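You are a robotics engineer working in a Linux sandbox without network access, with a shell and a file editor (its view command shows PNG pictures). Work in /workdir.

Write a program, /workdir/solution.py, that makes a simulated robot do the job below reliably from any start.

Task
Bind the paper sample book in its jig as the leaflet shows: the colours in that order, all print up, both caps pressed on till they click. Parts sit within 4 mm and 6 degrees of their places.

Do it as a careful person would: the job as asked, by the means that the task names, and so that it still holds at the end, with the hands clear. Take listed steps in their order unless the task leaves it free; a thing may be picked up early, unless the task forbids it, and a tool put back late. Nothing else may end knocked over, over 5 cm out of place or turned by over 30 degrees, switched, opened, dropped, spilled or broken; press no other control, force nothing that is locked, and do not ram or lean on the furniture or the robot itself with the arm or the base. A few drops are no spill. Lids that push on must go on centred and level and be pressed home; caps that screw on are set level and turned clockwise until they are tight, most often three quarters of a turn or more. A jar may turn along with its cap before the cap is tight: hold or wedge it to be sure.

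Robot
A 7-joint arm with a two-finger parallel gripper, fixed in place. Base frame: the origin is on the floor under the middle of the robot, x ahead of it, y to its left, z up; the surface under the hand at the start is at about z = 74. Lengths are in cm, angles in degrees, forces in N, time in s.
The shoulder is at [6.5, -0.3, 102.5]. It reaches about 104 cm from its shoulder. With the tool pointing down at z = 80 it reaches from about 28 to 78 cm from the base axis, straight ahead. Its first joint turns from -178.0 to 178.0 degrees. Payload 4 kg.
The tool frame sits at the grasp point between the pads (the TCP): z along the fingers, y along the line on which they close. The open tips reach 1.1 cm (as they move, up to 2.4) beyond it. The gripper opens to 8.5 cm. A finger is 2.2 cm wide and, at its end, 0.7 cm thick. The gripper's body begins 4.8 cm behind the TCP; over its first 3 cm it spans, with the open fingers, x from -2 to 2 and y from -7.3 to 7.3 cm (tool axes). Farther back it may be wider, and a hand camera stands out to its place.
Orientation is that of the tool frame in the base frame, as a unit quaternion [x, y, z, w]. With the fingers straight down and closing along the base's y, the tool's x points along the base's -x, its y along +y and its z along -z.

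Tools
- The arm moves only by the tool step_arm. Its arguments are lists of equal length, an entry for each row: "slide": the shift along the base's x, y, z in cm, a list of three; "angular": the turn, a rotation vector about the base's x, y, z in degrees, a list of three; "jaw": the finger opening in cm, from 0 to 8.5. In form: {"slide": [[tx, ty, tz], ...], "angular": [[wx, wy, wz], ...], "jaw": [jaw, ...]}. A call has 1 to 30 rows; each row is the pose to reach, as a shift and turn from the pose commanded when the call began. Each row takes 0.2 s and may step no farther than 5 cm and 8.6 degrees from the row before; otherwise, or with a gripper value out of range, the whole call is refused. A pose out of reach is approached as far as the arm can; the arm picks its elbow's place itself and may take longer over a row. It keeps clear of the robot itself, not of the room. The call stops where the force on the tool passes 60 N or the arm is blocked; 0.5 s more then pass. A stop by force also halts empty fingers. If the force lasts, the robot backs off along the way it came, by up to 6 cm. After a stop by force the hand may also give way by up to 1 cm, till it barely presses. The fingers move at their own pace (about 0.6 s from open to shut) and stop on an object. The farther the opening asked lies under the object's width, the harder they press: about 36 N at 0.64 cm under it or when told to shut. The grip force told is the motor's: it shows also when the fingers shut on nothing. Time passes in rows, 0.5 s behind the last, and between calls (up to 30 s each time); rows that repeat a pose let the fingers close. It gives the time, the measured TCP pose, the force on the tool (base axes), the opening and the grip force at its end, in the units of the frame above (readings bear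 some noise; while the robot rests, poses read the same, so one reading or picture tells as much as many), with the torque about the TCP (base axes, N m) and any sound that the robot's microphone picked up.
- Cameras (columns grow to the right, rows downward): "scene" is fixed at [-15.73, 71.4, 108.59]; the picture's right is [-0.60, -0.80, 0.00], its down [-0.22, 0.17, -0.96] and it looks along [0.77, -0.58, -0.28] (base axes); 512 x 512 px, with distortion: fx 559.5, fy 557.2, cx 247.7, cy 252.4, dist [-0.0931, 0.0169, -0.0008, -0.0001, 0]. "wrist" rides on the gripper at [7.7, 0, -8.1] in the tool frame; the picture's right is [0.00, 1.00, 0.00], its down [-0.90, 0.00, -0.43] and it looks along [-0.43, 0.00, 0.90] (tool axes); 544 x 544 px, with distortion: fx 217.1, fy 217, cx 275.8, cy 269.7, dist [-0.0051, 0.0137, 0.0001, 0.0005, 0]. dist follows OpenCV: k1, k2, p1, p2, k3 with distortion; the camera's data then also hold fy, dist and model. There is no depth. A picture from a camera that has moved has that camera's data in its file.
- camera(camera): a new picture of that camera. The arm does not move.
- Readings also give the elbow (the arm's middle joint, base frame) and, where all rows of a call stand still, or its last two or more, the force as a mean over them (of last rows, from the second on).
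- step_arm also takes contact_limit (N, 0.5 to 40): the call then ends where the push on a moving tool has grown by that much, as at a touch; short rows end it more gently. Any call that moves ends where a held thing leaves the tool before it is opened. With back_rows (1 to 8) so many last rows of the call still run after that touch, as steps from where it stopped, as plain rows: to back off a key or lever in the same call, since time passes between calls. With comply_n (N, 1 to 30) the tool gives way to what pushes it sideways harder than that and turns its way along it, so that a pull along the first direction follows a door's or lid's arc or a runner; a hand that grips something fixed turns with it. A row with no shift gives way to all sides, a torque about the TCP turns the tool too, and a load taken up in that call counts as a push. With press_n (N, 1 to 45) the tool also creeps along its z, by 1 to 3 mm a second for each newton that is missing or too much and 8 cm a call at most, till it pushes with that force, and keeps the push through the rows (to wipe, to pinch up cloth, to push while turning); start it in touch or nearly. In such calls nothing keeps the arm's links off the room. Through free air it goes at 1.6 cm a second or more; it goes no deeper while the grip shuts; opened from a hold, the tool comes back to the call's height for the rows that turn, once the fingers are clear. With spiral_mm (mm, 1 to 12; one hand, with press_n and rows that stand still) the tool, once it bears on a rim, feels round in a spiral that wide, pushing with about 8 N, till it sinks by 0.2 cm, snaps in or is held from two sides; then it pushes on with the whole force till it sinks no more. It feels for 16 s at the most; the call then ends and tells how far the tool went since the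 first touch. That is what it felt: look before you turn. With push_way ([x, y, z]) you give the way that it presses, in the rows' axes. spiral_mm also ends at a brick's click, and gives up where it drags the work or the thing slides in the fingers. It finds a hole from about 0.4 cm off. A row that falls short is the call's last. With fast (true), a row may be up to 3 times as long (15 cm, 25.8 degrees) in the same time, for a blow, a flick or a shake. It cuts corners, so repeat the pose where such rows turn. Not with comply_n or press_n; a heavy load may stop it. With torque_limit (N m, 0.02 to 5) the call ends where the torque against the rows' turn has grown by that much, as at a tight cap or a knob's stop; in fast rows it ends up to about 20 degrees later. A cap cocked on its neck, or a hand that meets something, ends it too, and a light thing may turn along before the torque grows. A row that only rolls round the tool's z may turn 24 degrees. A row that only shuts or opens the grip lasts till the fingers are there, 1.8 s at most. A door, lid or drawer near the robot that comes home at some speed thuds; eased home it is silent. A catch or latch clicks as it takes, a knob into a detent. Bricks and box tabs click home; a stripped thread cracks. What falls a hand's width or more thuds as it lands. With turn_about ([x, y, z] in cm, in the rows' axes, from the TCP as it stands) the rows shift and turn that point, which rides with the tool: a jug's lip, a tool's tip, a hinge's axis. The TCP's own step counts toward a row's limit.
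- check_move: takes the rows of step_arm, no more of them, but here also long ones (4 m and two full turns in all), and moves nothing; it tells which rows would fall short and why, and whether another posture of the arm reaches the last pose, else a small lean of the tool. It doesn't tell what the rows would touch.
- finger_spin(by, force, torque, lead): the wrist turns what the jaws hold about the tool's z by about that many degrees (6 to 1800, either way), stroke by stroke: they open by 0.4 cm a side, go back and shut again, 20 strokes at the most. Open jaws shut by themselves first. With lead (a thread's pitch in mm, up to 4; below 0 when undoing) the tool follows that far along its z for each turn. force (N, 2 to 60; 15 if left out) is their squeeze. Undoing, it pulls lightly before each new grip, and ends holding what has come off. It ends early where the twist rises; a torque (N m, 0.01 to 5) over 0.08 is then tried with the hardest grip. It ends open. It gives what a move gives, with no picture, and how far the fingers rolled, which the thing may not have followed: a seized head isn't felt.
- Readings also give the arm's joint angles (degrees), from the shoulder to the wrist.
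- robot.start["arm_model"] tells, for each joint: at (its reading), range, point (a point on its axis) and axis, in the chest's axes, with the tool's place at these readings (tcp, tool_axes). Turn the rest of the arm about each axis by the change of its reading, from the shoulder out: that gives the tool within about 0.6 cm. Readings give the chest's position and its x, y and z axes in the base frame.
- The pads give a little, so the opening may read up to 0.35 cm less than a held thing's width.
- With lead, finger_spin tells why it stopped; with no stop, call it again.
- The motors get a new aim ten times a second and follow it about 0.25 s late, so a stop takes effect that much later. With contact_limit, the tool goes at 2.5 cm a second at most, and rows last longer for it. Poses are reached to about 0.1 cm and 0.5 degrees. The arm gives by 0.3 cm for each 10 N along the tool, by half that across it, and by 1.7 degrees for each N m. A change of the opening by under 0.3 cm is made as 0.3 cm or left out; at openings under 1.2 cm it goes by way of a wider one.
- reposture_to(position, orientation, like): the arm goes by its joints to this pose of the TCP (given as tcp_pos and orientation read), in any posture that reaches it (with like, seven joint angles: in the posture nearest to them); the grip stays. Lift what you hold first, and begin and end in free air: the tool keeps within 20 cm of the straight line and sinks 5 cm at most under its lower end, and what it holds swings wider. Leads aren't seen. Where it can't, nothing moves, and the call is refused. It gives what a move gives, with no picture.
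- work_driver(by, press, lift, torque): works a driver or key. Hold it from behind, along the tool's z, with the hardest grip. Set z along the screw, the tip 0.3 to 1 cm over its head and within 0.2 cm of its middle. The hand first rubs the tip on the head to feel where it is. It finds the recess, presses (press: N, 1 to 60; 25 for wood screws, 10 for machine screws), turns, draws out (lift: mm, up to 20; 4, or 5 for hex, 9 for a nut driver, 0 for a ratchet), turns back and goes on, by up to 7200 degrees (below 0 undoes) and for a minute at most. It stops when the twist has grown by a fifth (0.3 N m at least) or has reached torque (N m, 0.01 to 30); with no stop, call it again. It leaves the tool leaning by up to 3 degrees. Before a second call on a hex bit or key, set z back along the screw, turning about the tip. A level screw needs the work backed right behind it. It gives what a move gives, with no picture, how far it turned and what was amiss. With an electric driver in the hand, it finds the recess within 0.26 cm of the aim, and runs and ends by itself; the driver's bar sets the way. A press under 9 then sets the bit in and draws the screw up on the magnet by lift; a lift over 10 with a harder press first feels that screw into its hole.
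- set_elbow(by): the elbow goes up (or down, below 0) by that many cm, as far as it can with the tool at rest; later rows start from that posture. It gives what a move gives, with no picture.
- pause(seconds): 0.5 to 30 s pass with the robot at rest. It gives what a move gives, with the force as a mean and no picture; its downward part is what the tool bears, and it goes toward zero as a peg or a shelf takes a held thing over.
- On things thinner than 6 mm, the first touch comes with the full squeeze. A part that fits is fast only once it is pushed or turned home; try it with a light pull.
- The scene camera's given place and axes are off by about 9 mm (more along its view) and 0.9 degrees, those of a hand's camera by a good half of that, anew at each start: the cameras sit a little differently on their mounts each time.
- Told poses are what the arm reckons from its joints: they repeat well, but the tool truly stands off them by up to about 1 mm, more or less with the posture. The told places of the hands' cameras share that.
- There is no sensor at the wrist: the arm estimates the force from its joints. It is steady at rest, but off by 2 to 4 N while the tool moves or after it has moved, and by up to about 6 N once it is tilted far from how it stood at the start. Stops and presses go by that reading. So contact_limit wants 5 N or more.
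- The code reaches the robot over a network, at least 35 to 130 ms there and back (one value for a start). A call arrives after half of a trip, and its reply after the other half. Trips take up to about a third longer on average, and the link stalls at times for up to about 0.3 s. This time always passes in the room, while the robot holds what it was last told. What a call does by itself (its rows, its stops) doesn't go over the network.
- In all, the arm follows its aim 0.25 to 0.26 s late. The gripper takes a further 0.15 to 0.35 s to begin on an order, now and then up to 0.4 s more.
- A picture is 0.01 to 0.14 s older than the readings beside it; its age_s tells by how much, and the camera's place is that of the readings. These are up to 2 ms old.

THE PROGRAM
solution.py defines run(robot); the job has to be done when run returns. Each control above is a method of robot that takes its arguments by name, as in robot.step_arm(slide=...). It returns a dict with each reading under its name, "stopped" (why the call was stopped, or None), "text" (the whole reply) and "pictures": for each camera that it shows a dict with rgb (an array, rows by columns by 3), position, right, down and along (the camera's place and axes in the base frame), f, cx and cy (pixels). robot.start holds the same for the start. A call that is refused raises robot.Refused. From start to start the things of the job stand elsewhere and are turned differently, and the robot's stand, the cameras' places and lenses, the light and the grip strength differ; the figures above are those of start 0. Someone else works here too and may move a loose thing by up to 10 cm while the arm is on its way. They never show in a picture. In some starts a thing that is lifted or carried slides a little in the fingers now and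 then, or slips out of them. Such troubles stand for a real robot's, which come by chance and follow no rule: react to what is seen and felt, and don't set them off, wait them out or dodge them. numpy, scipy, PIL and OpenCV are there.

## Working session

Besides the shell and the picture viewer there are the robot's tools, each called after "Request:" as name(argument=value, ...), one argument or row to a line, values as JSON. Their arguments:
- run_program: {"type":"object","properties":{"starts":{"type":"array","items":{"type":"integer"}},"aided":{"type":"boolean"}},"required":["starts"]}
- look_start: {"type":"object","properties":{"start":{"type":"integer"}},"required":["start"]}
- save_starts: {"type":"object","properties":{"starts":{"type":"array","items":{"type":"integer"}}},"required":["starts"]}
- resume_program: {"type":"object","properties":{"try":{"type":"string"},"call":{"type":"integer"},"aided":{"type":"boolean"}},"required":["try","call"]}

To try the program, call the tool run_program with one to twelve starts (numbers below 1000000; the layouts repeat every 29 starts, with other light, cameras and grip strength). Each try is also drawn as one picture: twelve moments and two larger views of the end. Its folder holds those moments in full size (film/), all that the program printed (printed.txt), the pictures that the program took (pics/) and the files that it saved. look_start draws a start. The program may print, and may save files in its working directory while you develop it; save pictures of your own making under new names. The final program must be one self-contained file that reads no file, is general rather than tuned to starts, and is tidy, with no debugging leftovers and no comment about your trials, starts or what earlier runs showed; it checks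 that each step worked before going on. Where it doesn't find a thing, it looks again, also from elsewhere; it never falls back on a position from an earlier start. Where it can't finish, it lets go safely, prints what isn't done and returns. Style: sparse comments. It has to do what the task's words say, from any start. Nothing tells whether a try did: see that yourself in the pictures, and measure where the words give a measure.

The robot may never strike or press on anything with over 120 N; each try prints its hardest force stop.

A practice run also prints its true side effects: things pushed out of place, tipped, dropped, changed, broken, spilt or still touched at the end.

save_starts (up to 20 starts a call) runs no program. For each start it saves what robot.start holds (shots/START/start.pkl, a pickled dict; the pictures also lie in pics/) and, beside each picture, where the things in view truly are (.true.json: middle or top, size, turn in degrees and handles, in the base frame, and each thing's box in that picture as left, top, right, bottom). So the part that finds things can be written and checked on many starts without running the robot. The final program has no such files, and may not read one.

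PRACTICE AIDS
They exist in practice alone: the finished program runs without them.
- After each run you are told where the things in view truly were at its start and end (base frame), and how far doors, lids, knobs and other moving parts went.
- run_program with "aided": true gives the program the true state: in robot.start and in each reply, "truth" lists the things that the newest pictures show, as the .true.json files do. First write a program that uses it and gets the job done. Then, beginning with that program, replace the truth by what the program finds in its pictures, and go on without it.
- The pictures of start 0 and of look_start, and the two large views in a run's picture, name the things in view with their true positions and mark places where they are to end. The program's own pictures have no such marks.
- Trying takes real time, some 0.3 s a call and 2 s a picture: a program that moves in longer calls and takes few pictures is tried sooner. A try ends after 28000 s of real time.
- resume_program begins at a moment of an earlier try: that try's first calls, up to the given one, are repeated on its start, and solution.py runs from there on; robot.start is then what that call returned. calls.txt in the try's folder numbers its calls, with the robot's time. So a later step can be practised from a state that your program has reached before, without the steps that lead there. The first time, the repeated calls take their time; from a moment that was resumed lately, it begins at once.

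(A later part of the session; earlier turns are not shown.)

```bash
cd /workdir && cat src/h_job.py
```

```text
def tilt_for(held):
    """The tool's tilt that stands the held part's z axis upright."""
    axis = held[1][:, 2]
    return np.degrees(np.arctan2(axis[0], -axis[2]))


class Binder:
    def __init__(self, robot):
        self.arm = Arm(robot)
        self.bench = Bench(self.arm)
        self.part = self.last_held = self.held = self.taken_at = self.last_grip = None
        self.bad_grips = []

    # Handling that all parts share. held is the pose of the part in the tool frame.

    def bad_record(self, tool):
        """How often a grip much like this one has led to trouble."""
        return sum(gap(p, tool[0]) < 3 and np.trace(R.T @ tool[1]) > 2.7 for p, R in self.bad_grips)

    def choose(self, part, options, usable=None):
        """The cheapest of the (cost, tool pose) options that is clear and in reach, and the opening for it."""
        ways = [(0, 0.5, part.openings[0]), (1, 0.3, part.openings[1]), (3, 0.1, part.openings[1])]
        ways += [(9, -0.15, part.openings[1])] * part.in_hand
        ways = [(*way, hand_points(way[2], part.width)) for way in ways]
        options = [(cost + 1.5 * self.bad_record(tool), tool, np.linalg.norm(self.arm.wrist(*tool)) - REACH)
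                   for cost, tool in options]
        options = [(cost + 2 * max(stretch + 1.3, 0) + way[0], tool, way)
                   for cost, tool, stretch in options if stretch < 0.5 for way in ways]
        for _, tool, (_, margin, opening, hand) in cheapest_first(options):
            above = self.arm.drawn_in(at_height(tool[0], self.bench.safe_z + 1), tool[1]), tool[1]
            if (self.bench.free(tool, hand, margin, but=part)
                    and all(self.arm.reaches(*pose) for pose in (tool, raised(tool, 1.5), above))
                    and (usable is None or usable(compose(inverse(tool), part.pose)))):
                return tool, opening
        return None

    def pick(self, part, plan, lift=2):
        """Takes the part as plan() says, looking at it again on the way down."""
        arm, bench = self.arm, self.bench
        for _ in range(3):
            choice, before = plan(), part.pose
            if not choice:
                raise Trouble('there is no way to grip it')
            self.last_grip, grip = choice[0], part.firm(compose(inverse(before), choice[0]))
            way = before[1][:, 2] if isinstance(part, Leaf) else UP
            arm.travel(choice[0][0] + 7 * way, choice[0][1], bench.safe_z, jaw=choice[1])
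            self.confirm(part, (6, 3, 1.5))
            if gap(before[0], part.pose[0]) < 0.4:
                break
        clearance = way * (4 if isinstance(part, Post) else 2.5)
        p, R = compose(part.pose, grip)
        arm.move(p + clearance, R)
        self.confirm(part, (3, 1.5))
        p, R = compose(part.pose, grip)
        arm.move(p + clearance, R)
        arm.move(p, pace=0.5, contact_limit=8)
        if (arm.pose[0] - p) @ way > 0.25:
            bench.obstacles += [(Plate(0.5, 0.5, 0), (spot(arm.pose, 0, y, tip_reach(arm.opening)), np.eye(3)))
                                for y in (-arm.opening / 2 - 0.35, arm.opening / 2 + 0.35)]
            raise Trouble('something is in the way of the fingers')
        arm.grip(part.squeeze)
        if abs(arm.opening - part.width) > 0.4:
            arm.grip(choice[1])
            raise Trouble('the fingers missed it')
        self.part, self.taken_at, part.in_hand = part, part.pose, True
        self.held = part.gripped(compose(inverse(arm.pose), part.pose))
        arm.rise(arm.p[2] + lift, pace=1)

    def confirm(self, part, spans):
        """Measures the part in a new picture."""
        view = self.bench.look()
        if isinstance(part, Cap) and view.hides(circle(part.pose[0], view.R, 0.5)[0]).any():
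            return
        pose, share = part.fit([view], part.pose, part.sway, spans)
        if share < part.least_share:
            starts = [(part.pose[0] + offset, part.pose[1]) for offset in rings(0.4)]
            pose, share = best_of(part.fit([view], start, part.sway, spans) for start in starts)
        print('confirm', part.name, pose[0], pose[0] - part.pose[0], turn_of(pose[1] @ part.pose[1].T), round(share, 2))
        if share < part.least_share:
            raise Trouble('it is not where it was')
        part.pose = pose
        if isinstance(part, Leaf) and part.tint is None:
            part.tint, part.contrast = tint_of(view, pose), print_contrast(view, pose)

    def watch_held(self, view=None):
        """Measures how the part sits in the fingers."""
        part, view = self.part, view or self.bench.look()
        if abs(self.arm.opening - part.width) > 0.4:
            raise Slipped('it slipped out of the fingers')
        pivot = spot(view.tool, z=tip_reach(part.width) - 0.7), turn([0, 0, tool_yaw(view.tool[1])])
        local = compose(inverse(pivot), compose(view.tool, self.held))

        def refit(ahead, down, pitch):
            start = compose(pivot, compose((np.array([ahead, 0, -down]), turn([0, pitch, 0])), local))
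            return part.fit([view], start, part.play, (4, 3, 2, 1.5, 1.5), frame=pivot)

        pose, share = refit(0, 0, 0)
        if share < 0.8 and part.slides:
            best = best_of(refit(*slide) for slide in part.slides)
            print('  searched', round(share, 2), round(best[1], 2))
            pose, share = best if best[1] > share + 0.08 else (pose, share)
        held = compose(inverse(view.tool), pose)
        print('held', part.name, held[0], held[0] - self.held[0], turn_of(held[1] @ self.held[1].T), round(share, 2))
        if share > 0.45:
            self.held = held

    def carry(self, tool, spare=0.0):
        """Travels to the tool pose, high enough for all of the held part to pass over the posts."""
        corners = self.held[0] + self.part.corners @ self.held[1].T
        hang = max(-(corners @ R[2]).min() for R in (self.arm.R, tool[1]))
        self.arm.travel(*tool, max(self.bench.safe_z, self.bench.tip_z + hang + 2) + spare)

    def feel_height(self, point, yaw, rest):
        """Learns how deep the part sits in the fingers by standing it on the point; its origin is then rest higher."""
        arm = self.arm
        arm.move(*self.upright_at(point + (rest + 1.4) * UP, yaw))
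        if not arm.touch(arm.p[2] - 2.4):
            raise Trouble('it meets nothing beneath it')
        print('felt', compose(arm.pose, self.held)[0] - point - rest * UP)
        self.held = self.held[0] + (point[2] + rest - compose(arm.pose, self.held)[0][2]) * arm.pose[1][2], self.held[1]
        arm.rise(arm.p[2] + 0.3)

    def tool_for(self, pose):
        return compose(pose, inverse(self.held))

    def upright_at(self, point, yaw):
        """The tool pose that stands the held part upright with its origin at the point."""
        return grip_at(point, tool_axes(yaw, tilt_for(self.held)), self.held[0])

    def stances(self, held, point):
        """(cost, tool pose) for the yaws at which the hand may stand a part upright at the point."""
        if not -40 < tilt_for(held) < 66:
            return []
        azimuth, spare = self.arm.azimuth(point), 0.2 if self.part else 1
        options = [(abs(swing) / 120, grip_at(point, tool_axes(azimuth + swing, tilt_for(held)), held[0]))
                   for swing in range(-165, 181, 15)]
        return [(cost, tool) for cost, tool in options if self.arm.within(*raised(tool, 3), spare)]

    def clear_of_tray(self, tool, part):
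        return raised(tool, max(self.bench.tray_z + 0.1 - fingertip_z(tool, part.width), 0))

    def let_go(self):
        part, self.last_held, self.part = self.part, self.part, None
        part.pose, part.in_hand = compose(self.arm.pose, self.held), False

    def release(self, opening):
        self.let_go()
        self.arm.grip(opening)
        self.arm.rise(self.arm.p[2] + 3, pace=1)

    def set_down(self, choice):
        """Sets the held post or cap down at the chosen tool pose and looks how it has come to lie."""
        arm, part = self.arm, self.part
        if not choice:
            raise Trouble('there is no place to set it down')
        self.carry(raised(choice[0], 1.5))
        arm.touch(choice[0][0][2] - 0.4)
        self.release(choice[1])
        self.bench.locate(part)

    def push_down(self, points, yaws, part, lowest):
        """Brings the shut fingertips down on one of the points until they meet something. Tells at what height."""
        arm, hand = self.arm, hand_points(0, 0)
        options = [(abs(wrap(yaw - arm.azimuth(point))) / 120 + tilt / 5 + gap(point, points[0]), point,
                    grip_at(point, tool_axes(yaw, tilt), pad_middle(tilt, 0, 0)))
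                   for point, yaw, tilt in product(points, yaws, (0, 10, 20, 30))]
        clearances = ((hand, 0.1), (hand[hand[:, 2] < 0], 1))
        options = [(cost + 10 * sum(not self.bench.free(tool, *room, but=part) for room in clearances), point, tool)
                   for cost, point, tool in options if arm.reaches(*raised(tool, 1.5))]
        if not options:
            raise Trouble('there is no way to press on it')
        _, point, tool = min(options, key=lambda option: option[0])
        arm.travel(*raised(tool, 1.5), self.bench.safe_z + 0.6, jaw=0)
        arm.touch(tool[0][2] + lowest - point[2], pace=0.3, force=10)
        return point[2] + arm.pose[0][2] - tool[0][2]

    def drag(self, part):
        """Draws a part that the fingers cannot get round towards open ground, with their tips on its top."""
        arm, bench = self.arm, self.bench
        ground, outward = min(bench.ground(part.pose[0]), bench.tray_z), heading(arm.azimuth(part.pose[0]))
        low, high = part.corners[0] - 1.2, part.corners[-1] + 1.2
        around = [at_height(spot(part.pose, *(low + (high - low) * shares)), ground + 0.5)
                  for shares in product(np.linspace(0, 1, 4), repeat=3)]

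        def crowding(way):
            places = [p + reach * way for p in around for reach in (1.5, 3, 5)]
            steps = np.mean([bench.ground(p) != ground for p in places])
            things = np.mean([not bench.free(level(p), np.zeros((1, 3)), 0, but=part) for p in places])
            return 0.05 * way @ outward + 3 * steps + things

        way = min((heading(yaw) for yaw in range(0, 360, 30)), key=crowding)
        normal = part.pose[1][:, 2] if isinstance(part, Leaf) else UP
        fall = np.clip(0.8 * normal @ way / normal[2], 0, 0.4)
        self.push_down([part.top + ahead * way for ahead in (0, 0.4)], range(0, 360, 30), part, ground)
        for stroke in range(3 if isinstance(part, Leaf) else 1):
            if stroke:
                arm.rise(arm.p[2] + 0.6)
                arm.touch(arm.p[2] - 3, force=8)
            arm.move(arm.p - 0.25 * UP)
            arm.move(arm.p + 1.8 * (way - fall * UP * (not stroke)), pace=0.4)
        arm.rise(bench.safe_z, pace=1.5)
        bench.locate(part)

    def free_up(self, part, plan):
        for _ in range(3):
            if not plan():
                self.drag(part)

    # Posts

    def post_stance(self, post, held, number):
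        bench = self.bench
        line = yaw_of(bench.socket(0) - bench.socket(1))
        return self.choose(post, [(cost + 20 * (abs(np.cos(np.radians(tool_yaw(tool[1]) - line))) > 0.75), tool)
                                  for cost, tool in self.stances(held, bench.socket(number) - SOCKET_DEPTH * UP)])

    def post_parking(self, post, plan):
        """A tool pose that lays the held post on a free patch of the tray, from where plan() can take it."""
        arm, bench, held = self.arm, self.bench, self.held
        tilt = min(wrap(tilt_for(held) + np.array([93, -93])), key=abs)
        body = held[0] + np.outer(np.linspace(0, POST_LENGTH, 9), held[1][:, 2])
        places, options = on_plate(bench.tray, np.linspace(-35, 35, 29), np.linspace(-12.5, 12.5, 11)), []
        for p, swing in product(places, range(0, 360, 30)):
            tool = grip_at(p + (HEAD_RADIUS + 0.1) * UP, tool_axes(arm.azimuth(p) + swing, tilt), held[0])
            cost = angle_between(tool[1] @ held[1][:, 2], -heading(arm.azimuth(p))) / 40
            cost += abs(gap(p, arm.kinematics.shoulder) - 64) / 8
            if (cost < 4 and arm.within(*tool) and covers(TRAY, bench.tray, spot(tool, *body[-1]), -2.5)
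                    and bench.free(raised(tool, -0.2), body, 2, but=post)):
                options.append((cost, tool))
        for _, tool in cheapest_first(options)[:100]:
            choice, post.pose = self.choose(post, [(0, self.clear_of_tray(tool, post))]), compose(tool, held)
            if choice and plan():
                return choice
        return None

    def set_post(self, post):
        arm, bench, number = self.arm, self.bench, self.bench.posts.index(post)

        def plan():
            return self.choose(post, post.grips(arm.azimuth(post.pose[0]), (62, 55, 69, -30, -37)),
                               lambda held: self.post_stance(post, held, number))

        def any_grip():
            return self.choose(post, post.grips(arm.azimuth(post.pose[0]), (0, 15, 30, -15, 45, -30, 58)))

        if not post.standing:
            self.free_up(post, any_grip)
        if not post.standing and not plan():
            self.pick(post, any_grip)
            self.set_down(self.post_parking(post, plan))
        self.pick(post, plan)
        choice = self.post_stance(post, self.held, number)
        if not choice:
            raise Trouble('there is no way to stand the post in its socket')
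        yaw, opening = tool_yaw(choice[0][1]), choice[1]
        beside = min((spot(bench.jig, HOLE_X + x, HOLES[number, 1]) for x in (-2, 2)), key=lambda p: p @ heading(yaw))
        self.carry(self.upright_at(beside + 2 * UP, yaw))
        view = bench.look()
        self.watch_held(view)
        bench.track_jig([view])
        self.feel_height(beside, yaw, 0)
        view = bench.look()
        self.watch_held(view)
        bench.track_jig([view])
        for offset in rings(0.09, 0.18):
            tool = self.upright_at(bench.socket(number) + offset + 0.25 * UP, yaw)
            arm.rise(tool[0][2])
            arm.settle(*tool, self.held[0])
            arm.touch(tool[0][2] - SOCKET_DEPTH - 0.7, pace=0.15)
            print('insert', offset, arm.pose[0][2] - tool[0][2] + 0.25)
            if arm.pose[0][2] < tool[0][2] - SOCKET_DEPTH - 0.05:
                break
        else:
            raise Trouble('the post does not go into its socket')
        self.release(opening)
        bench.check_sockets(bench.locate_jig())
        if not post.fitted:
            raise Trouble('the post does not stand in its socket')

    def track_tips(self, view, radius):
        """Measures where the posts' tips are. Tells whether both showed."""
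        found = [find_tip(view, tip, radius) for tip in self.bench.tips]
        for post, tip in zip(self.bench.posts, found):
            if tip is not None:
                post.pose = tip - POST_LENGTH * UP, np.eye(3)
        return all(tip is not None for tip in found)
< truncated lines 289-379 >
....arm.move(*self.tool_for(raised(pose, 1)))
        self.arm.touch(self.arm.p[2] - 1.6)
        self.release(choice[1])
        leaf.pose = raised(pose, -0.1)
        if pose[0][2] > self.bench.tray_z + RAIL.height + leaf.plate.height + 0.4:
            self.bench.locate(leaf)

    def underside(self, leaf):
        """The height of the held leaf's underside at its holes."""
        return spot(compose(self.arm.pose, self.held), HOLE_X)[2] - leaf.plate.height

    def lower(self, leaf, z, offset, **options):
        """Lowers the held leaf in line with the posts. Tells whether its underside got down to z."""
        arm, now = self.arm, self.underside(leaf)
        p, R = self.tool_for(self.over_posts(leaf, now))
        arm.settle(p + offset, R, spot(self.held, HOLE_X))
        arm.touch(arm.p[2] + z - now, **options)
        print('lower', z, offset, arm.pose[0][2] - (p[2] + z - now))
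        return arm.pose[0][2] < p[2] + z - now + 0.15

    def thread(self, leaf):
        """Brings the held leaf over the posts and gets their tips through its holes."""
        arm, bench = self.arm, self.bench
        entered = bench.tip_z - leaf.plate.height - 0.1
        for attempt, offset in enumerate([np.zeros(3)] + rings(0.1)):
            pose = self.over_posts(leaf, bench.tip_z + 1.5)
            tool = self.tool_for((spot(pose, -2.4), pose[1]))
            if attempt:
                arm.rise(tool[0][2], pace=1)
                arm.move(arm.drawn_in(*tool), tool[1])
            else:
                self.carry(tool)
            view = bench.look()
            self.watch_held(view)
            bench.track_jig([view])
            seen = self.track_tips(view, 0.35) or (attempt > 0 and self.track_tips(view, 0.8))
            if not seen and attempt > 1:
                raise Trouble('the posts are not where they were')
            arm.move(*self.tool_for(self.over_posts(leaf, bench.tip_z + 1.0)))
            arm.move(*self.tool_for(self.over_posts(leaf, bench.tip_z + 0.3)))
            through = self.lower(leaf, entered, offset, pace=0.15)
            view = bench.look()
            self.watch_held(view)
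            if through and self.underside(leaf) < entered + 0.25:
                self.track_tips(view, 0.2)
                return
        raise Trouble(f'the {leaf.name} leaf does not go over the posts')

    def run_down(self, leaf):
        """Takes the held leaf down the posts, lets go of it and looks how it lies."""
        arm, bench = self.arm, self.bench
        overhang = self.underside(leaf) - fingertip_z(arm.pose, leaf.width)
        astray = at_height(bench.jig[0] - self.over_posts(leaf, 0)[0], 0)
        for offset in [astray * min(1, 0.08 / np.linalg.norm(astray))] + rings(0.08):
            if self.lower(leaf, bench.book_z + max(overhang, 0) + 0.05, offset, pace=0.5, force=8):
                break
        self.release(leaf.openings[0])
        arm.rise(bench.safe_z)
        pose = self.hang(leaf, [bench.look()])
        leaf.pose, leaf.stuck = pose or leaf.pose, False
        if not pose or not self.on_posts(leaf):
            raise Trouble(f'the {leaf.name} leaf is not on the posts')

    def hang(self, leaf, views):
        """The pose in which the leaf lies or hangs with its holes at the posts, or None if it is not there."""
        bench = self.bench
        flat, fits = self.over_posts(leaf, bench.book_z), []
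        for lift in np.arange(0, bench.tip_z - bench.book_z, 0.6):
            for pitch in {min(np.degrees(lift / 12.3), most) for most in (0, 11, 17)}:
                R = flat[1] @ turn([0, -pitch, 0])
                start = spot(flat, HOLE_X, 0, lift) - HOLE_X * R[:, 0], R
                fits.append(leaf.fit(views, start, (0.1, 0.1, 0.3, 1, 3, 2), (3, 1.5)))
        pose, share = max(fits, key=lambda found: found[1] + 0.1 * (found is fits[0]))
        print('hang', leaf.name, np.round([f[1] for f in fits], 2), spot(pose, HOLE_X) - spot(flat, HOLE_X), turn_of(pose[1] @ flat[1].T))
        uppermost = [leaf] + [other for other in bench.leaves if other.fitted][-1:]
        shown = [min(uppermost, key=lambda other: tint_distance(tint, other.tint))
                 for view in views for tint in border_tints(view, pose)]
        print('  shown', shown.count(leaf), len(shown))
        return pose if share > 0.64 and shown.count(leaf) > 0.84 * len(shown) else None

    def seat(self, leaf):
        """Pushes the leaf down on the book where it hangs on the posts."""
        arm, bench = self.arm, self.bench
        flat = self.over_posts(leaf, bench.book_z)
        if spot(leaf.pose, HOLE_X)[2] > flat[0][2] + 0.3:
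            yaw, top = yaw_of(flat[1][:, 0]), flat[0][2]
            by_the_holes = at_height(spot(flat, HOLE_X - 1.8), bench.tip_z + 0.3)
            reached = self.push_down([by_the_holes], (yaw, yaw + 180), leaf, top - 0.5)
            print('pushed', reached - top)
            arm.rise(bench.safe_z, pace=1)
            if reached > top + 0.3:
                leaf.stuck = True
                raise Trouble(f'the {leaf.name} leaf does not go down the posts')
        leaf.pose, leaf.fitted = flat, True

    # Caps

    def cap_stance(self, cap, held, number):
        post = self.bench.posts[number]
        options = self.stances(held, at_height(post.pose[0], self.bench.tip_z + 0.05))
        pose, post.pose = post.pose, None
        choice = self.choose(cap, options)
        post.pose = pose
        return choice

    def cap_parking(self, cap, held, leans):
        """A tool pose that sets the held cap down between two rails, its axis at one of the leans from upright."""
        arm, bench = self.arm, self.bench
        by_its_ends = abs(held[1][1, 2]) > 0.7
        tilts = [0] if by_its_ends else [tilt for tilt in wrap(tilt_for(held) + np.array(leans)) if -40 < tilt < 65]
        options = []
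        for tilt, (p, R), swing in product(tilts, bench.slots, range(0, 360, 45)):
            yaw, azimuth = yaw_of(R[:, 0]) + swing, arm.azimuth(p)
            tool = grip_at(at_height(p, bench.tray_z + CAP_RADIUS - 0.1), tool_axes(yaw, tilt), held[0])
            dome_outward = max(tool[1] @ held[1][:, 2] @ heading(azimuth), 0)
            cost = abs(gap(p, arm.kinematics.shoulder) - 55) / 10 + abs(wrap(yaw - azimuth)) / 90 + 2 * dome_outward
            options.append((cost, self.clear_of_tray(tool, cap)))
        return self.choose(cap, options)

    def restage_cap(self, cap):
        """Turns the cap a quarter towards upright or, where the hand cannot, takes it to a better place."""
        def plan():
            grips = cap.grips(self.arm.azimuth(cap.pose[0]), tilts, any_way)
            return self.choose(cap, grips, lambda held: self.cap_parking(cap, held, leans))

        lean = 90 * round(angle_between(cap.pose[1][:, 2], UP) / 90)
        tilts, leans, any_way = (55, -35, 60, -30), (lean - 90, 90 - lean), False
        if not lean or not plan():
            tilts, leans, any_way = (0, 12, 24, 36, 48, 60, -15, -30), (lean, -lean), True
        if plan():
            self.pick(cap, plan)
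            self.set_down(self.cap_parking(cap, self.held, leans))
        else:
            self.drag(cap)

    def fit_cap(self, cap):
        arm, number = self.arm, self.bench.caps.index(cap)

        def plan():
            return self.choose(cap, cap.grips(arm.azimuth(cap.pose[0]), (0, 12, 24, 36, 48)),
                               lambda held: self.cap_stance(cap, held, number))

        if not self.on_post(cap):
            for _ in range(5):
                if cap.upright and plan():
                    break
                self.restage_cap(cap)
            self.pick(cap, plan)
            arm.clicked = False
            self.put_on(cap, number)
        self.press_home(cap)

    def on_post(self, cap):
        """Whether the cap, last seen at its post, sits on it."""
        tip = self.bench.tips[self.bench.caps.index(cap)]
        return np.linalg.norm(cap.pose[0] - tip) < 0.8

    def put_on(self, cap, number):
        """Slips the held cap over the end of the post and lets go of it."""
        arm, bench = self.arm, self.bench
        choice = self.cap_stance(cap, self.held, number)
        if not choice:
            raise Trouble('there is no way to bring the cap to its post')
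        yaw, opening = tool_yaw(choice[0][1]), choice[1]
        tip = bench.tips[number]
        self.carry(self.upright_at(tip + 2.2 * UP - 1.2 * heading(yaw), yaw), spare=0.5)
        (seen, _), share = fit_pose([bench.look()], stub_outline, (tip - 0.2 * UP, np.eye(3)),
                                    (0.15, 0.15, 1e-3, 1e-2, 1e-2, 1e-2), (4, 2, 1.5), channel=by_hue_first)
        print('stub', seen - tip, share)
        tip = at_height(seen, tip[2]) if share > 0.5 else tip
        other = bench.tips[1 - number]
        aside = max((tip + 0.6 * heading(yaw + side) for side in (-90, 90)), key=lambda p: gap(p, other))
        self.feel_height(aside, yaw, CAP_HEIGHT / 2)
        self.watch_held()
        for offset in [np.zeros(3)] + rings(0.12, 0.24):
            tool = self.upright_at(tip + offset + (CAP_HEIGHT / 2 + 0.3) * UP, yaw)
            arm.rise(tool[0][2])
            arm.settle(*tool, self.held[0])
            arm.touch(arm.p[2] - 1.4, pace=0.15, force=9)
            print('cap on', compose(arm.pose, self.held)[0] - tip)
            if compose(arm.pose, self.held)[0][2] < bench.tip_z + 0.3:
                break
        else:
            raise Trouble('the cap does not go over the post')
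        self.release(opening)
        cap.pose = tip, np.eye(3)
        self.confirm(cap, (4, 2, 1.5))

    def press_home(self, cap):
        arm, bench = self.arm, self.bench
        self.push_down([at_height(cap.pose[0], bench.tip_z + 0.7)], range(0, 360, 30), cap, bench.tip_z)
        print('cap top', arm.pose[0], arm.clicked)
        for force in (20, 30, 40, 40):
            if not arm.clicked:
                arm.press(force)
                print('pressed', force, arm.clicked, arm.pose[0])
        arm.rise(bench.safe_z + 1, pace=1)
        if not arm.clicked:
            raise Trouble('the cap does not click')
        cap.fitted = True

    # The job

    def square_book(self):
        """Pressing on the caps may shear the pile: takes its top between the fingers and draws it back over the jig."""
        arm, bench, board = self.arm, self.bench, self.bench.leaves[-1]
        for tries_left in (2, 1, 0):
            view = bench.view_of(board.pose[0], 30)
            bench.track_jig([view])
            board.pose, share = fit_plate([view], BOARD, board.pose, LEVEL, (5, 3, 1.5), holes=False)
            home = at_height(bench.jig[0], board.pose[0][2]), bench.jig[1]
            print('square', spot(inverse(home), *board.pose[0]), turn_of(board.pose[1] @ home[1].T), share)
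            if share < 0.5:
                raise Trouble('the title board does not show on the book')
            if gap(home[0], board.pose[0]) < (0.18 if tries_left else 0.4):
                return
            tools = (raised(tool, -1) for _, tool in cheapest_first(board.grips((0, 180), (0, 12, 24, 36))))
            tool = next((tool for tool in tools if arm.reaches(*raised(tool, 4), spare=1)), None)
            if not tool or not tries_left:
                raise Trouble('the book does not sit square in the jig')
            arm.travel(*raised(tool, 4), bench.safe_z + 1, jaw=board.openings[0])
            if not arm.touch(tool[0][2], pace=0.5, force=8):
                arm.grip(board.squeeze)
                arm.settle(*compose(home, compose(inverse(board.pose), tool)), np.zeros(3))
                arm.grip(board.openings[0])
            arm.rise(bench.safe_z + 1, pace=1.5)

    def see_to(self, part):
        if not part.sure:
            self.bench.locate(part)
        {Post: self.set_post, Leaf: self.lay_leaf, Cap: self.fit_cap}[type(part)](part)

    def in_place(self, part, views):
        """The pose of a leaf or cap that was lost from the hand, if it has come to sit on the posts."""
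        bench = self.bench
        if part is not self.last_held:
            return None
        if isinstance(part, Leaf):
            return self.hang(part, views)
        tip = bench.tips[bench.caps.index(part)]
        pose, share = part.fit(bench.views_of(tip, 15), level(tip), (0.1, 0.1, 0.2, 3, 3, 1e-2), (4, 2, 1.5))
        print('cap in place', pose[0] - tip, share)
        return pose if share > 0.65 else None

    def clear_hand(self):
        """Puts back what the fingers still hold and takes the hand out of the way."""
        arm, part = self.arm, self.part
        with suppress(Trouble):
            if part:
                arm.move(hold=2)
            if part and abs(arm.opening - part.width) < 0.4:
                tool = self.tool_for(self.taken_at)
                self.carry(raised(tool, 2), spare=2.5)
                arm.touch(tool[0][2] - 0.3)
                self.release(part.openings[1])
        if self.part:
            self.let_go()
            arm.grip(part.openings[1])
        elif arm.opening > arm.jaw + 0.3:
            arm.grip(min(arm.opening + 1, 8.5))
        arm.withdraw(self.bench.safe_z + 1)

    def recover(self, part):
        """After a mishap the jig is looked at, and the part has to be found anew unless it sits there."""
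        bench = self.bench
        self.clear_hand()
        part.hint, part.pose, part.sure = part.pose or part.hint, None, False
        views = bench.locate_jig()
        if isinstance(part, Post):
            return bench.check_sockets(views)
        part.pose = self.in_place(part, views)
        part.sure = part.pose is not None
        if part is bench.leaves[0] and not part.sure:
            # Until the first board is on, a post can be knocked out, and the fallen board may hide that.
            bench.locate(part)
            if covers(part.plate, part.pose, bench.tips.mean(0), 5):
                self.restage_leaf(part, flip=False)
                views = bench.locate_jig()
            bench.check_sockets(views)

    def bind(self):
        bench = self.bench
        bench.survey()
        bench.locate_jig()
        failures, troubled = dict.fromkeys(bench.parts, 0), None
        while part := troubled or next((part for part in bench.parts if not part.fitted), None):
            self.last_grip = None
            try:
                if troubled:
                    self.recover(part)
                else:
                    self.see_to(part)
                    print('=== done', part.name)
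                troubled = None
            except (Trouble, ValueError) as trouble:
                say(f'{part.name}: {trouble}')
                if self.last_grip and not isinstance(trouble, Slipped):
                    self.bad_grips.append(self.last_grip)
                failures[part], troubled = failures[part] + 1, part
                if failures[part] == ATTEMPTS:
                    raise
        self.square_book()
        self.arm.withdraw(bench.safe_z + 8)
```

```bash
cd /workdir && sed -n 285,385p src/h_job.py
```

```text
        for post, tip in zip(self.bench.posts, found):
            if tip is not None:
                post.pose = tip - POST_LENGTH * UP, np.eye(3)
        return all(tip is not None for tip in found)

    # Leaves

    def over_posts(self, leaf, z):
        """The leaf's pose with its holes over the tips and its underside at z, as square to the jig as they allow."""
        tips = self.bench.tips
        yaw = yaw_of(tips[0] - tips[1]) - 90
        R = turn([0, 0, yaw + np.clip(wrap(yaw_of(self.bench.jig[1][:, 0]) - yaw), -1.5, 1.5)])
        return at_height(tips.mean(0) - HOLE_X * R[:, 0], z + leaf.plate.height), R

    def can_thread(self, leaf, held, spare):
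        tools = [compose(self.over_posts(leaf, z), inverse(held)) for z in (self.bench.tip_z + 1.5, self.bench.book_z)]
        return all(self.arm.reaches(*tool, spare=spare) for tool in tools)

    def on_posts(self, leaf):
        holes = spot(leaf.pose, HOLE_X, 0, -leaf.plate.height)
        return gap(holes, self.bench.tips.mean(0)) < 0.4 and holes[2] < self.bench.tip_z - 0.4

    def lay_leaf(self, leaf):
        def grip_with(tilts, spare):
            return self.choose(leaf, leaf.grips((0,), tilts), lambda held: self.can_thread(leaf, held, spare))

        def plan():
            return grip_with((0, 12, 24), 1.5) or grip_with((0, 12, 24, 36), 0.3)

        if not self.on_posts(leaf):
            self.turn_print_up(leaf)
            if not plan():
                self.restage_leaf(leaf, flip=False)
            self.pick(leaf, plan)
            self.watch_held()
            self.thread(leaf)
            self.run_down(leaf)
        elif (leaf.stuck or angle_between(leaf.pose[1][:, 2], UP) > 8) and plan():
            # A leaf that hangs askew is wedged on the posts until it is held level.
            self.pick(leaf, plan, lift=0)
            self.arm.move(*self.tool_for(self.over_posts(leaf, self.underside(leaf))), pace=0.4)
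            self.watch_held()
            self.run_down(leaf)
        self.seat(leaf)

    def turn_print_up(self, leaf):
        for _ in range(3):
            if not self.face_down(leaf):
                return
            self.restage_leaf(leaf, flip=True)
        raise Trouble(f'the {leaf.name} leaf lies print down')

    def face_down(self, leaf):
        """Whether a leaf that has been in the hand no longer shows its print."""
        if leaf is not self.last_held:
            return False
        contrast = print_contrast(self.bench.view_of(leaf.pose[0], 17), leaf.pose)
        print('contrast', leaf.name, contrast, leaf.contrast)
        return contrast < 0.42 * leaf.contrast

    def leaf_parking(self, leaf, held, flip):
        """A tool pose that lays the held leaf on free rails or, to flip it, stands it past upright at their end."""
        bench = self.bench
        outline = on_plate(level(0.15 * UP), np.linspace(-7, 7, 15), np.linspace(-4.4, 4.4, 9))
        options = []
        for slot in bench.slots:
            if gap(slot[0], self.arm.kinematics.shoulder) > REACH - 4 or not bench.free(slot, outline, 0.2, but=leaf):
                continue
            for cost, way in enumerate((slot, reversed_pose(slot))):
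                poses = [raised(way, leaf.plate.height + 0.1)]
                if flip:
                    poses = [(spot(way, -5.0 * end, 0, 6.1), way[1] @ turn([0, 105 * end, 0])) for end in (1, -1)]
                cost += gap(slot[0], bench.jig[0]) / 20
                options += [(cost + 20 * drop, compose(raised(pose, drop), inverse(held)))
                            for pose in poses for drop in (0, 0.5, 1) if leaf.in_hand or not drop]
        return self.choose(leaf, [(cost, tool) for cost, tool in options if tool[1][2, 2] < -0.4])

    def restage_leaf(self, leaf, flip):
        """Takes the leaf in any way that reaches it and lays it down near the robot, turned over if asked."""
        def plan():
            yaws = [way + skew for way in (180, 0) for skew in (0, 6, -6, 12, -12)]
            grips = leaf.grips(yaws, (15, 30, 40, 48, 55, 62))
            return self.choose(leaf, grips, lambda held: self.leaf_parking(leaf, leaf.gripped(held), flip))

        flip = flip and bool(plan())
        self.free_up(leaf, plan)
        self.pick(leaf, plan)
        self.watch_held()
        choice = self.leaf_parking(leaf, self.held, flip)
        if not choice:
            raise Trouble(f'there is no place to lay the {leaf.name} leaf down')
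        pose = compose(choice[0], self.held)
        self.carry(self.tool_for(raised(pose, 2)), spare=2.5)
        self.watch_held()
        self.arm.move(*self.tool_for(raised(pose, 1)))
        self.arm.touch(self.arm.p[2] - 1.6)
        self.release(choice[1])
        leaf.pose = raised(pose, -0.1)
        if pose[0][2] > self.bench.tray_z + RAIL.height + leaf.plate.height + 0.4:
            self.bench.locate(leaf)
```

```bash
cd /workdir && cat src/g_bench.py
```

```text
class Bench:
    """What is known about the things on the bench, and the looking that finds it out."""

    def __init__(self, arm):
        self.arm = arm
        self.floor = BENCH_Z
        self.tray = self.jig = None
        self.leaves = [Leaf(name) for name in LEAVES]
        self.posts = [Post('first post'), Post('second post')]
        self.caps = [Cap('first cap'), Cap('second cap')]
        self.parts = self.posts + self.leaves + self.caps
        self.slots, self.holders, self.obstacles = [], [], []

    @property
    def tray_z(self):
        return self.floor + TRAY.height

    @property
    def book_z(self):
        return self.jig[0][2] + sum(leaf.plate.height for leaf in self.leaves if leaf.fitted)

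    @property
    def tip_z(self):
        return self.tray_z + JIG.height - SOCKET_DEPTH + POST_LENGTH

    @property
    def safe_z(self):
        """The height of the TCP at which the fingers pass over everything."""
        return self.tip_z + 4.2

    @property
    def tips(self):
        return np.array([at_height(post.pose[0], self.tip_z) for post in self.posts])

    @property
    def leaflet(self):
        """The strip behind the tray in which the leaflet stands."""
        return spot(self.tray, 0, 36 * np.sign(self.tray[0] @ self.tray[1][:, 1]), LEAFLET_ZONE.height), self.tray[1]

    @property
    def blinds(self):
        """The jig and the book on it, as boxes."""
        if not self.jig:
            return []
        height = self.book_z - self.jig[0][2]
        book = Plate(PAD.length, PAD.width, height), raised(self.jig, height)
        return [(JIG, self.jig)] + [book] * self.leaves[0].fitted

    def look(self):
        return self.arm.look(self.blinds)

    def socket(self, number):
        return spot(self.jig, *HOLES[number])

    def boxes(self, but=None):
        """Everything that stands in the hand's way, as boxes."""
        boxes = [(Plate(400, 400, 1), (self.floor * UP, np.eye(3)))] + self.obstacles
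        if self.tray:
            boxes += [(TRAY, self.tray), (LEAFLET_ZONE, self.leaflet)]
            boxes += [(RAIL, (spot(slot, x), slot[1])) for slot in self.slots for x in (-RAIL_X, RAIL_X)]
            boxes += [(HOLDER, (at_height(p, self.tray_z + HOLDER.height), self.tray[1])) for p in self.holders]
        if self.jig:
            boxes.append((JIG, self.jig))
        for part in self.parts:
            if part.pose and part is not but:
                boxes += part.boxes()
        return boxes

    def sunk(self, points, margin, but):
        """For each of the boxes, widened by margin, which of the points are under its top."""
        for plate, (p, R) in self.boxes(but):
            x, y, z = ((points - p) @ R).T
            across = np.hypot(x, y) if plate.round else np.abs(y)
            yield (np.abs(x) < plate.length / 2 + margin) & (across < plate.width / 2 + margin) & (z < 0.04)

    def free(self, tool, points, margin, but=None):
        """Whether points of the tool frame keep above the boxes."""
        points = tool[0] + points @ tool[1].T
        return not any(map(np.any, self.sunk(points[points[:, 2] < self.floor + 30], margin, but)))

    def crowding(self, points, margin, but):
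        return np.any(list(self.sunk(points, margin, but)), axis=0).mean()

    def ground(self, p):
        if self.jig and covers(JIG, self.jig, p):
            return self.book_z if covers(PAD, self.jig, p) else self.jig[0][2]
        return self.tray_z if covers(TRAY, self.tray, p) else self.floor

    def about_tray(self, p):
        """Whether p is where a loose part can get to: on or near the tray, short of the leaflet."""
        return (covers(TRAY, self.tray, p, 12) and not covers(LEAFLET_ZONE, self.leaflet, p)
                and -0.5 < p[2] - self.floor < 14)

    def view_of(self, target, distance, swing=0.0, slant=0.0):
        """A picture of the target, slant degrees off the vertical and swung round from the robot's side."""
        arm, hand, options = self.arm, hand_points(8.5, 8.5), []
        around, blinds = circle(target, np.eye(3), 0.7, 8)[0], self.blinds
        for more, aside, farther in product((0, 10, -10, 20, -20, 30, -30, 45, -45, 60),
                                            (0, 20, -20, 40, -40, 70, -70, 110, -110), (0, 3, 7, 14)):
            yaw = arm.azimuth(target) + swing + aside
            camera = target - (distance + farther) * tool_axes(yaw, slant + more)[:, 2]
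            cost = abs(more) / 15 + abs(aside) / 30 + abs(swing + aside) / 200 + farther / 4
            cost += 6 * hidden(camera, around, blinds).mean()
            options.append((cost, grip_at(camera, tool_axes(yaw, slant + more + 10), CAMERA_AT)))
        for _, (p, R) in cheapest_first(options):
            if self.free((p - 1.5 * UP, R), hand, 1.5) and arm.reaches(p, R, spare=0.5):
                arm.travel(p, R, self.safe_z, jaw=8.5)
                return self.look()
        raise Trouble('there is no place to look from')

    def view_facing(self, target, facing, distance, slant):
        """A picture of the target from the side that it faces."""
        swing = wrap(yaw_of(facing) - self.arm.azimuth(target)) if facing[2] < 0.97 else 180
        return self.view_of(target, distance, *((swing, -slant) if abs(swing) < 80 else (wrap(swing + 180), slant)))

    def views_of(self, target, distance):
        return [self.view_of(target, distance, swing, slant) for swing, slant in ((-70, 28), (0, 5), (70, 28))]

    def ring(self, radius, height, tilt, azimuths):
        views = []
        for azimuth in azimuths:
            camera = at_height(self.arm.kinematics.shoulder + radius * heading(azimuth), self.floor + height)
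            self.arm.travel(*grip_at(camera, tool_axes(azimuth, tilt), CAMERA_AT), self.safe_z, jaw=8.5)
            views.append(self.look())
        return views

    def sweep(self):
        return self.ring(46, 40, 26, (65, 45, 25, 5, -15)) + self.ring(40, 36, 18, (-5, 20, 45, 70))

    def far_sweep(self):
        return self.ring(62, 32, 42, (-14, -2, 10, 26, 42, 58))

    def leaves_in(self, view, rough=False):
        rails = self.tray_z + RAIL.height
        ahead = view.p + 1.2 * (view.p[2] - rails) * at_height(view.R[:, 2] + 0.25 * view.tool[1][:, 0], 0)
        return find_leaves(view, at_height(ahead, rails), min(1.1 * (view.p[2] - rails) + 4, 42), rough)

    def survey(self):
        overview = self.sweep()
        self.arm.gains = white_balance(overview)
        for view in overview:
            view.balance(self.arm.gains)
        print('gains', self.arm.gains)
        try:
            views = overview + self.calibrate_camera(overview)
        except Trouble:
            overview += self.ring(44, 30, 22, range(70, -21, -15)) + self.far_sweep()
            views = overview + self.calibrate_camera(overview)
        self.place_leaves(views)
        if not all(leaf.sure for leaf in self.leaves):
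            far = self.far_sweep()
            overview, views = overview + far, views + far
            self.place_leaves(views)
        self.place_tray()
        self.jig = self.jig_in(views, 26)
        posts, caps = list(self.posts), list(self.caps)
        for p in self.brass_in(overview, self.tray[0], 56):
            if posts and has_shaft(views, level(at_height(p, self.tray_z))):
                posts.pop(0).pose = at_height(p, self.tray_z), np.eye(3)
                self.holders.append(p)
            elif caps:
                caps.pop(0).pose = at_height(p, self.ground(p) + CAP_HEIGHT / 2), np.eye(3)

    def calibrate_camera(self, overview):
        """Looks at the nearest leaves from all round and corrects the camera's data. Returns those views."""
        sightings = [self.leaves_in(view, rough=True) for view in overview]
        groups = [agreed([found[name] for found in sightings if name in found]) for name in LEAVES]
        places = [poses[0][0] for poses in groups if len(poses) > 1]
        if not places:
            raise Trouble('no leaves are in sight')
        centre = min(places, key=lambda p: sum(min(gap(p, other), 20) for other in places) + 2 * abs(gap(p, UP) - 56))
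        centre = at_height(centre, self.tray_z + RAIL.height + PAD.height)
        aims = ((22, -145, -10), (24, -90, 25), (34, -60, -5), (22, -70, -30), (22, 0, -30),
                (22, 0, 25), (22, 70, -10), (24, 90, 25), (22, 145, -10), (34, 145, -5))
        views = [self.view_of(centre, *aim) for aim in aims]
        for rough in (True, True, False):
            sightings = [self.leaves_in(view, rough) for view in overview + views]
            self.arm.lens, rails = calibrate(overview + views, sightings)
        self.floor = rails - RAIL.height - TRAY.height
        return views

    def place_leaves(self, views):
        sightings = [self.leaves_in(view) for view in views]
        for leaf in self.leaves:
            poses = agreed([found[leaf.name] for found in sightings if leaf.name in found])
            if len(poses) > 1:
                showing = [view for view, found in zip(views, sightings)
                           if any(found.get(leaf.name) is pose for pose in poses)]
                middle = min(poses, key=lambda a: sum(gap(a[0], b[0]) for b in poses))
                leaf.pose, leaf.sure = leaf.fit(showing, middle, LEVEL, (3, 1.5))[0], True

    def place_tray(self):
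        """The leaves' slots fill the tray from end to end and from side to side."""
        self.slots = [raised(leaf.pose, -leaf.plate.height) for leaf in self.leaves if leaf.pose]
        if not self.slots:
            raise Trouble('the tray is not to be found')
        axes = [R for _, R in self.slots]
        R = min(axes, key=lambda R: sum(angle_between(R[:, 0], other[:, 0]) for other in axes))
        local = np.array([p for p, _ in self.slots]) @ R
        self.tray = at_height(R @ (local.min(0) + local.max(0)) / 2, self.tray_z), R

    def jig_in(self, views, radius):
        poses = [find_jig(view, self.tray[0] + JIG.height * UP, radius) for view in views]
        return next(iter(agreed([pose for pose in poses if pose])), None)

    def brass_in(self, views, centre, radius):
        """Small brass things on and about the tray, apart from the leaves, the jig and the leaflet."""
        taken = [(leaf.plate, leaf.pose) for leaf in self.leaves if leaf.sure and not leaf.fitted]
        taken += [(JIG, self.jig)] if self.jig and radius > 20 else []
        heights = [self.floor + 0.7, self.tray_z + 0.6]
        if self.jig and radius < 20 and gap(centre, self.jig[0]) < 12:
            heights += [self.jig[0][2] + 0.3, self.book_z + 0.6]
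        return [p for _, p in brass_spots(views, centre, radius, heights)
                if self.about_tray(p) and not any(covers(plate, pose, p, 0.4) for plate, pose in taken)]

    def track_jig(self, views, sigma=(0.3, 0.3, 1e-3, 1e-2, 1e-2, 1), span=4, offsets=()):
        """Measures the jig anew and tells whether it showed. A wide search alone may end on the book's edges."""
        def refit(offset, spans):
            start = self.jig[0] + offset, self.jig[1]
            return fit_plate(views, JIG, start, sigma, spans, holes=not self.leaves[0].fitted)

        pose, share = best_of(refit(0, spans) for spans in ((2, 1.5), (span, span / 2, 1.5)))
        if share < 0.7 and offsets:
            best = best_of(refit(offset, (span, span / 2, 1.5)) for offset in offsets)
            pose, share = best if best[1] > share + 0.1 else (pose, share)
        print('jig share' if len(views) > 1 else 'jig', pose[0] - self.jig[0], round(share, 2))
        if share > 0.35:
            self.jig = pose
        return share > 0.35

    def locate_jig(self):
        """Measures the jig from close by, after a search if it is not where it was. Returns the close views."""
        sigma = (0.5, 0.5, 1e-3 if self.leaves[0].fitted else 0.05, 1e-2, 1e-2, 4)
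        for _ in range(3):
            if self.jig:
                views = self.views_of(at_height(spot(self.jig, 3), self.book_z), 23)
                if self.track_jig(views, sigma, 6, rings(0.8, 1.6)):
                    self.follow_jig()
                    return views
            self.jig = self.jig_in(self.views_of(self.tray[0], 36), 32) or self.jig
        raise Trouble('the jig is not to be found')

    def follow_jig(self):
        """What sits in the jig goes with it when it is shifted."""
        for number, (post, cap) in enumerate(zip(self.posts, self.caps)):
            if post.fitted and gap(post.pose[0], self.socket(number)) > 0.6:
                post.pose = level(self.socket(number) - SOCKET_DEPTH * UP)
                cap.pose = level(at_height(post.pose[0], self.tip_z)) if cap.fitted else cap.pose
        for leaf in self.leaves:
            if leaf.fitted and gap(leaf.pose[0], self.jig[0]) > 0.6:
                leaf.pose = at_height(self.jig[0], leaf.pose[0][2]), self.jig[1]

    def check_sockets(self, views):
        """Looks which of the sockets hold a post."""
        for number, post in enumerate(self.posts):
            foot = self.socket(number) - SOCKET_DEPTH * UP
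            pose, share = fit_pose(views, shaft_outline, level(foot), (0.06, 0.06, 1e-3, 2, 2, 1e-2), (4, 2, 1.5),
                                   channel=by_hue_first, bloom=0.3)
            print('socket', number, round(share, 2), pose[0] - foot, spot(pose, z=POST_LENGTH) - foot, has_shaft(views, pose))
            upright = gap(foot, pose[0]) < 0.35 and gap(foot, spot(pose, z=POST_LENGTH)) < 0.8
            if share > 0.5 and upright and has_shaft(views, pose):
                post.pose, post.sure, post.fitted = pose, True, True
            elif post.fitted:
                post.sure = post.fitted = False

    def locate(self, part):
        """Finds a part and measures how it lies: first where it was last, then all over the bench."""
        measure = {Leaf: self.measure_leaf, Post: self.measure_post, Cap: self.measure_cap}[type(part)]
        part.hint, part.pose, part.sure = part.pose or part.hint or self.tray, None, False
        for place in self.places_for(part, at_height(part.hint[0], self.ground(part.hint[0]) + 0.6)):
            pose = measure(part, place)
            if pose:
                for twin in self.posts + self.caps:
                    if type(twin) is type(part) and twin.pose and gap(twin.pose[0], pose[0]) < 1.2:
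                        still_lies = isinstance(part, Cap) and part.hint[0][2] < self.tray_z + 2
                        twin.pose, twin.hint = part.hint if still_lies else None, part.hint
                part.pose, part.sure = pose, True
                return
        raise Trouble('it is not to be found')

    def places_for(self, part, last):
        yield last
        if isinstance(part, Leaf):
            for view in self.sweep() + self.far_sweep():
                pose = self.leaves_in(view).get(part.name)
                if pose and self.about_tray(pose[0]):
                    yield pose[0]
            return
        for views, centre, radius in ((lambda: self.views_of(last, 27), last, 18), (self.sweep, self.tray[0], 56)):
            yield from self.unclaimed(self.brass_in(views(), centre, radius))[:4]

    def unclaimed(self, places):
        known = [part.pose[0] for part in self.posts + self.caps if part.pose and part.sure]
        return [p for p in places if all(gap(p, other) > 1.2 for other in known)]

    def measure_leaf(self, leaf, place):
        views = self.views_of(place, 30)
        flat = [level(at_height(place, z + 0.6)) for z in (self.tray_z, self.tray_z + 1.4, self.book_z)]
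        others = [other.pose[0] for other in self.leaves if other.sure and not other.fitted]
        pose, share = find_leaf(views, leaf.name, flat, 24, others)
        slopes = [turn(tilt * heading(yaw)) for tilt in (18, 36, 54, 70) for yaw in range(0, 360, 30)]
        for middle in ([pose[0]] if share > 0.4 and gap(pose[0], place) > 4 else []) + [place]:
            if share < 0.75 and leaf.tint is not None:
                leaning = [(at_height(middle, self.tray_z + 4) + offset * R[:, 2], R)
                           for R in slopes for offset in range(-4, 9, 3)]
                pose, share = best_of([(pose, share), find_leaf(views, leaf.name, leaning, 15, others)])
        print('leaf share', leaf.name, round(share, 2), pose and pose[0], pose and pose[1][:, 2])
        if share < 0.5 or not self.about_tray(pose[0]):
            return None
        views.append(self.view_facing(pose[0], pose[1][:, 2], 22, 0.8 * angle_between(pose[1][:, 2], UP)))
        starts = [oriented(views, leaf.name, (spot(pose, x, y), pose[1]))[0]
                  for x in np.linspace(-1.5, 1.5, 7) for y in (-0.6, 0, 0.6)]
        pose = best_of(leaf.fit(views, start, (0.5, 0.5, 0.5, 4, 4, 3), (3, 2, 1.5)) for start in starts)[0]
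        share = leaf.fit(views[-1:], pose, leaf.sway, (2, 1.5))[1]
        print('verified', round(share, 2), name_leaf(views[-1], pose))
        return pose if share > 0.62 and shows_leaf(views[-1], leaf.name, pose) else None

    def measure_post(self, post, place):
        views = self.views_of(place + 2 * UP, 22)
        fits = [(None, 0.0)]
        for head in sorted(self.unclaimed(self.brass_in(views, place, 9))[:4], key=lambda p: gap(p, place)):
            socket = self.jig[0][2] - SOCKET_DEPTH if covers(JIG, self.jig, head) else self.ground(head)
            for z in {self.ground(head), socket}:
                fits.append(post.fit(views, level(at_height(head, z)), (0.3, 0.3, 0.03, 1, 1, 1e-2), (5, 3, 2, 1.5)))
            for z in self.tray_z + np.array([-0.4, HEAD_RADIUS, 1.5, 2.2, 3.0]):
                axis = unit(shaft_from(views, at_height(head, z)) - 0.07 * UP)
                pose = at_height(head, z) - 0.3 * axis, frame_along(axis)
                for _ in range(2):
                    pose, share = post.fit(views, pose, (0.5, 0.5, 0.5, 8, 8, 1e-2), (8, 5, 3, 2, 1.5))
                fits.append((pose, share))
            fits = [(pose, share) for pose, share in fits
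                    if pose is None or (self.unclaimed([pose[0]]) and (share > 0.7 or has_shaft(views, pose)))]
            if max(share for _, share in fits) > 0.75:
                break
        pose, share = best_of(fits)
        print('post shares', np.round([f[1] for f in fits], 2), pose and pose[0], pose and pose[1][:, 2])
        if share < 0.5:
            return None
        head, tip, ground = pose[0], spot(pose, z=POST_LENGTH), self.ground(pose[0])
        resting = at_height(head, ground + HEAD_RADIUS + 0.05), at_height(tip, ground + POST_RADIUS)
        if abs(resting[0] - head)[2] < 0.3 and abs(resting[1] - tip)[2] < 0.45:
            pose = resting[0], frame_along(unit(resting[1] - resting[0]))
            pose = post.fit(views, pose, (0.3, 0.3, 0.01, 0.1, 0.1, 3), (3, 2, 1.5), frame=level(pose[0]))[0]
        return pose

    def measure_cap(self, cap, place):
        views = self.views_of(place, 15)
        spots = self.unclaimed(self.brass_in(views, place, 6))
        if not spots:
            return None
        centre = min(spots, key=lambda p: gap(p, place))
        centre = at_height(centre, max(centre[2], self.ground(centre) + CAP_HEIGHT / 2))
        if gap(centre, place) > 2:
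            views = self.views_of(centre, 15)
        axes = [UP, -UP] + [heading(yaw) for yaw in range(0, 360, 30)]
        for again in (True, False):
            fits = [cap.fit(views, (centre, frame_along(axis)), (0.4, 0.4, 0.4, 6, 6, 1e-2), (5, 3, 2, 1.5, 1.5))
                    for axis in axes]
            (centre, R), share = best_of(fits)
            print('cap shares', np.round([f[1] for f in fits], 2), centre, R[:, 2])
            if not (again and 0.5 < share < 0.75):
                break
            views = self.views_of(centre, 15)
        if share < 0.62:
            return None
        lying = abs(R[2, 2]) < 0.7
        axis = unit(at_height(R[:, 2], 0)) if lying else UP
        resting = self.ground(centre) + (CAP_RADIUS if lying else CAP_HEIGHT / 2)
        flat = abs(centre[2] - resting) < 0.4
        pose = (at_height(centre, resting), frame_along(axis)) if flat else (centre, R)
        darkness = [self.bore_darkness(views, pose, end) if lying or end * pose[1][2, 2] > 0 else 0.15
                    for end in (1, -1)]
        if darkness[0] > darkness[1]:
            pose = pose[0], pose[1] @ turn([180, 0, 0])
        sigma = (0.2, 0.2, 0.02, 0.3, 0.3, 6) if flat else (0.2, 0.2, 0.2, 6, 6, 6)
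        print('bore', darkness, flat, pose[0], pose[1][:, 2], share)
        return cap.fit(views, pose, sigma, (3, 2, 1.5, 1.5), frame=level(pose[0]))[0]

    def bore_darkness(self, views, pose, end):
        """How much darker than its rim the middle of a cap's end is. Adds a view where none shows it aslant."""
        centre, facing = spot(pose, z=end * CAP_HEIGHT / 2), end * pose[1][:, 2]

        def aslant(view):
            return 15 < angle_between(view.p - centre, facing) < 69 and not view.hides(centre)

        if not any(map(aslant, views)):
            views.append(self.view_facing(centre, facing, 16, 45))
        return np.mean([bore_contrast(view, centre, pose[1]) for view in filter(aslant, views)] or [0.1])
```

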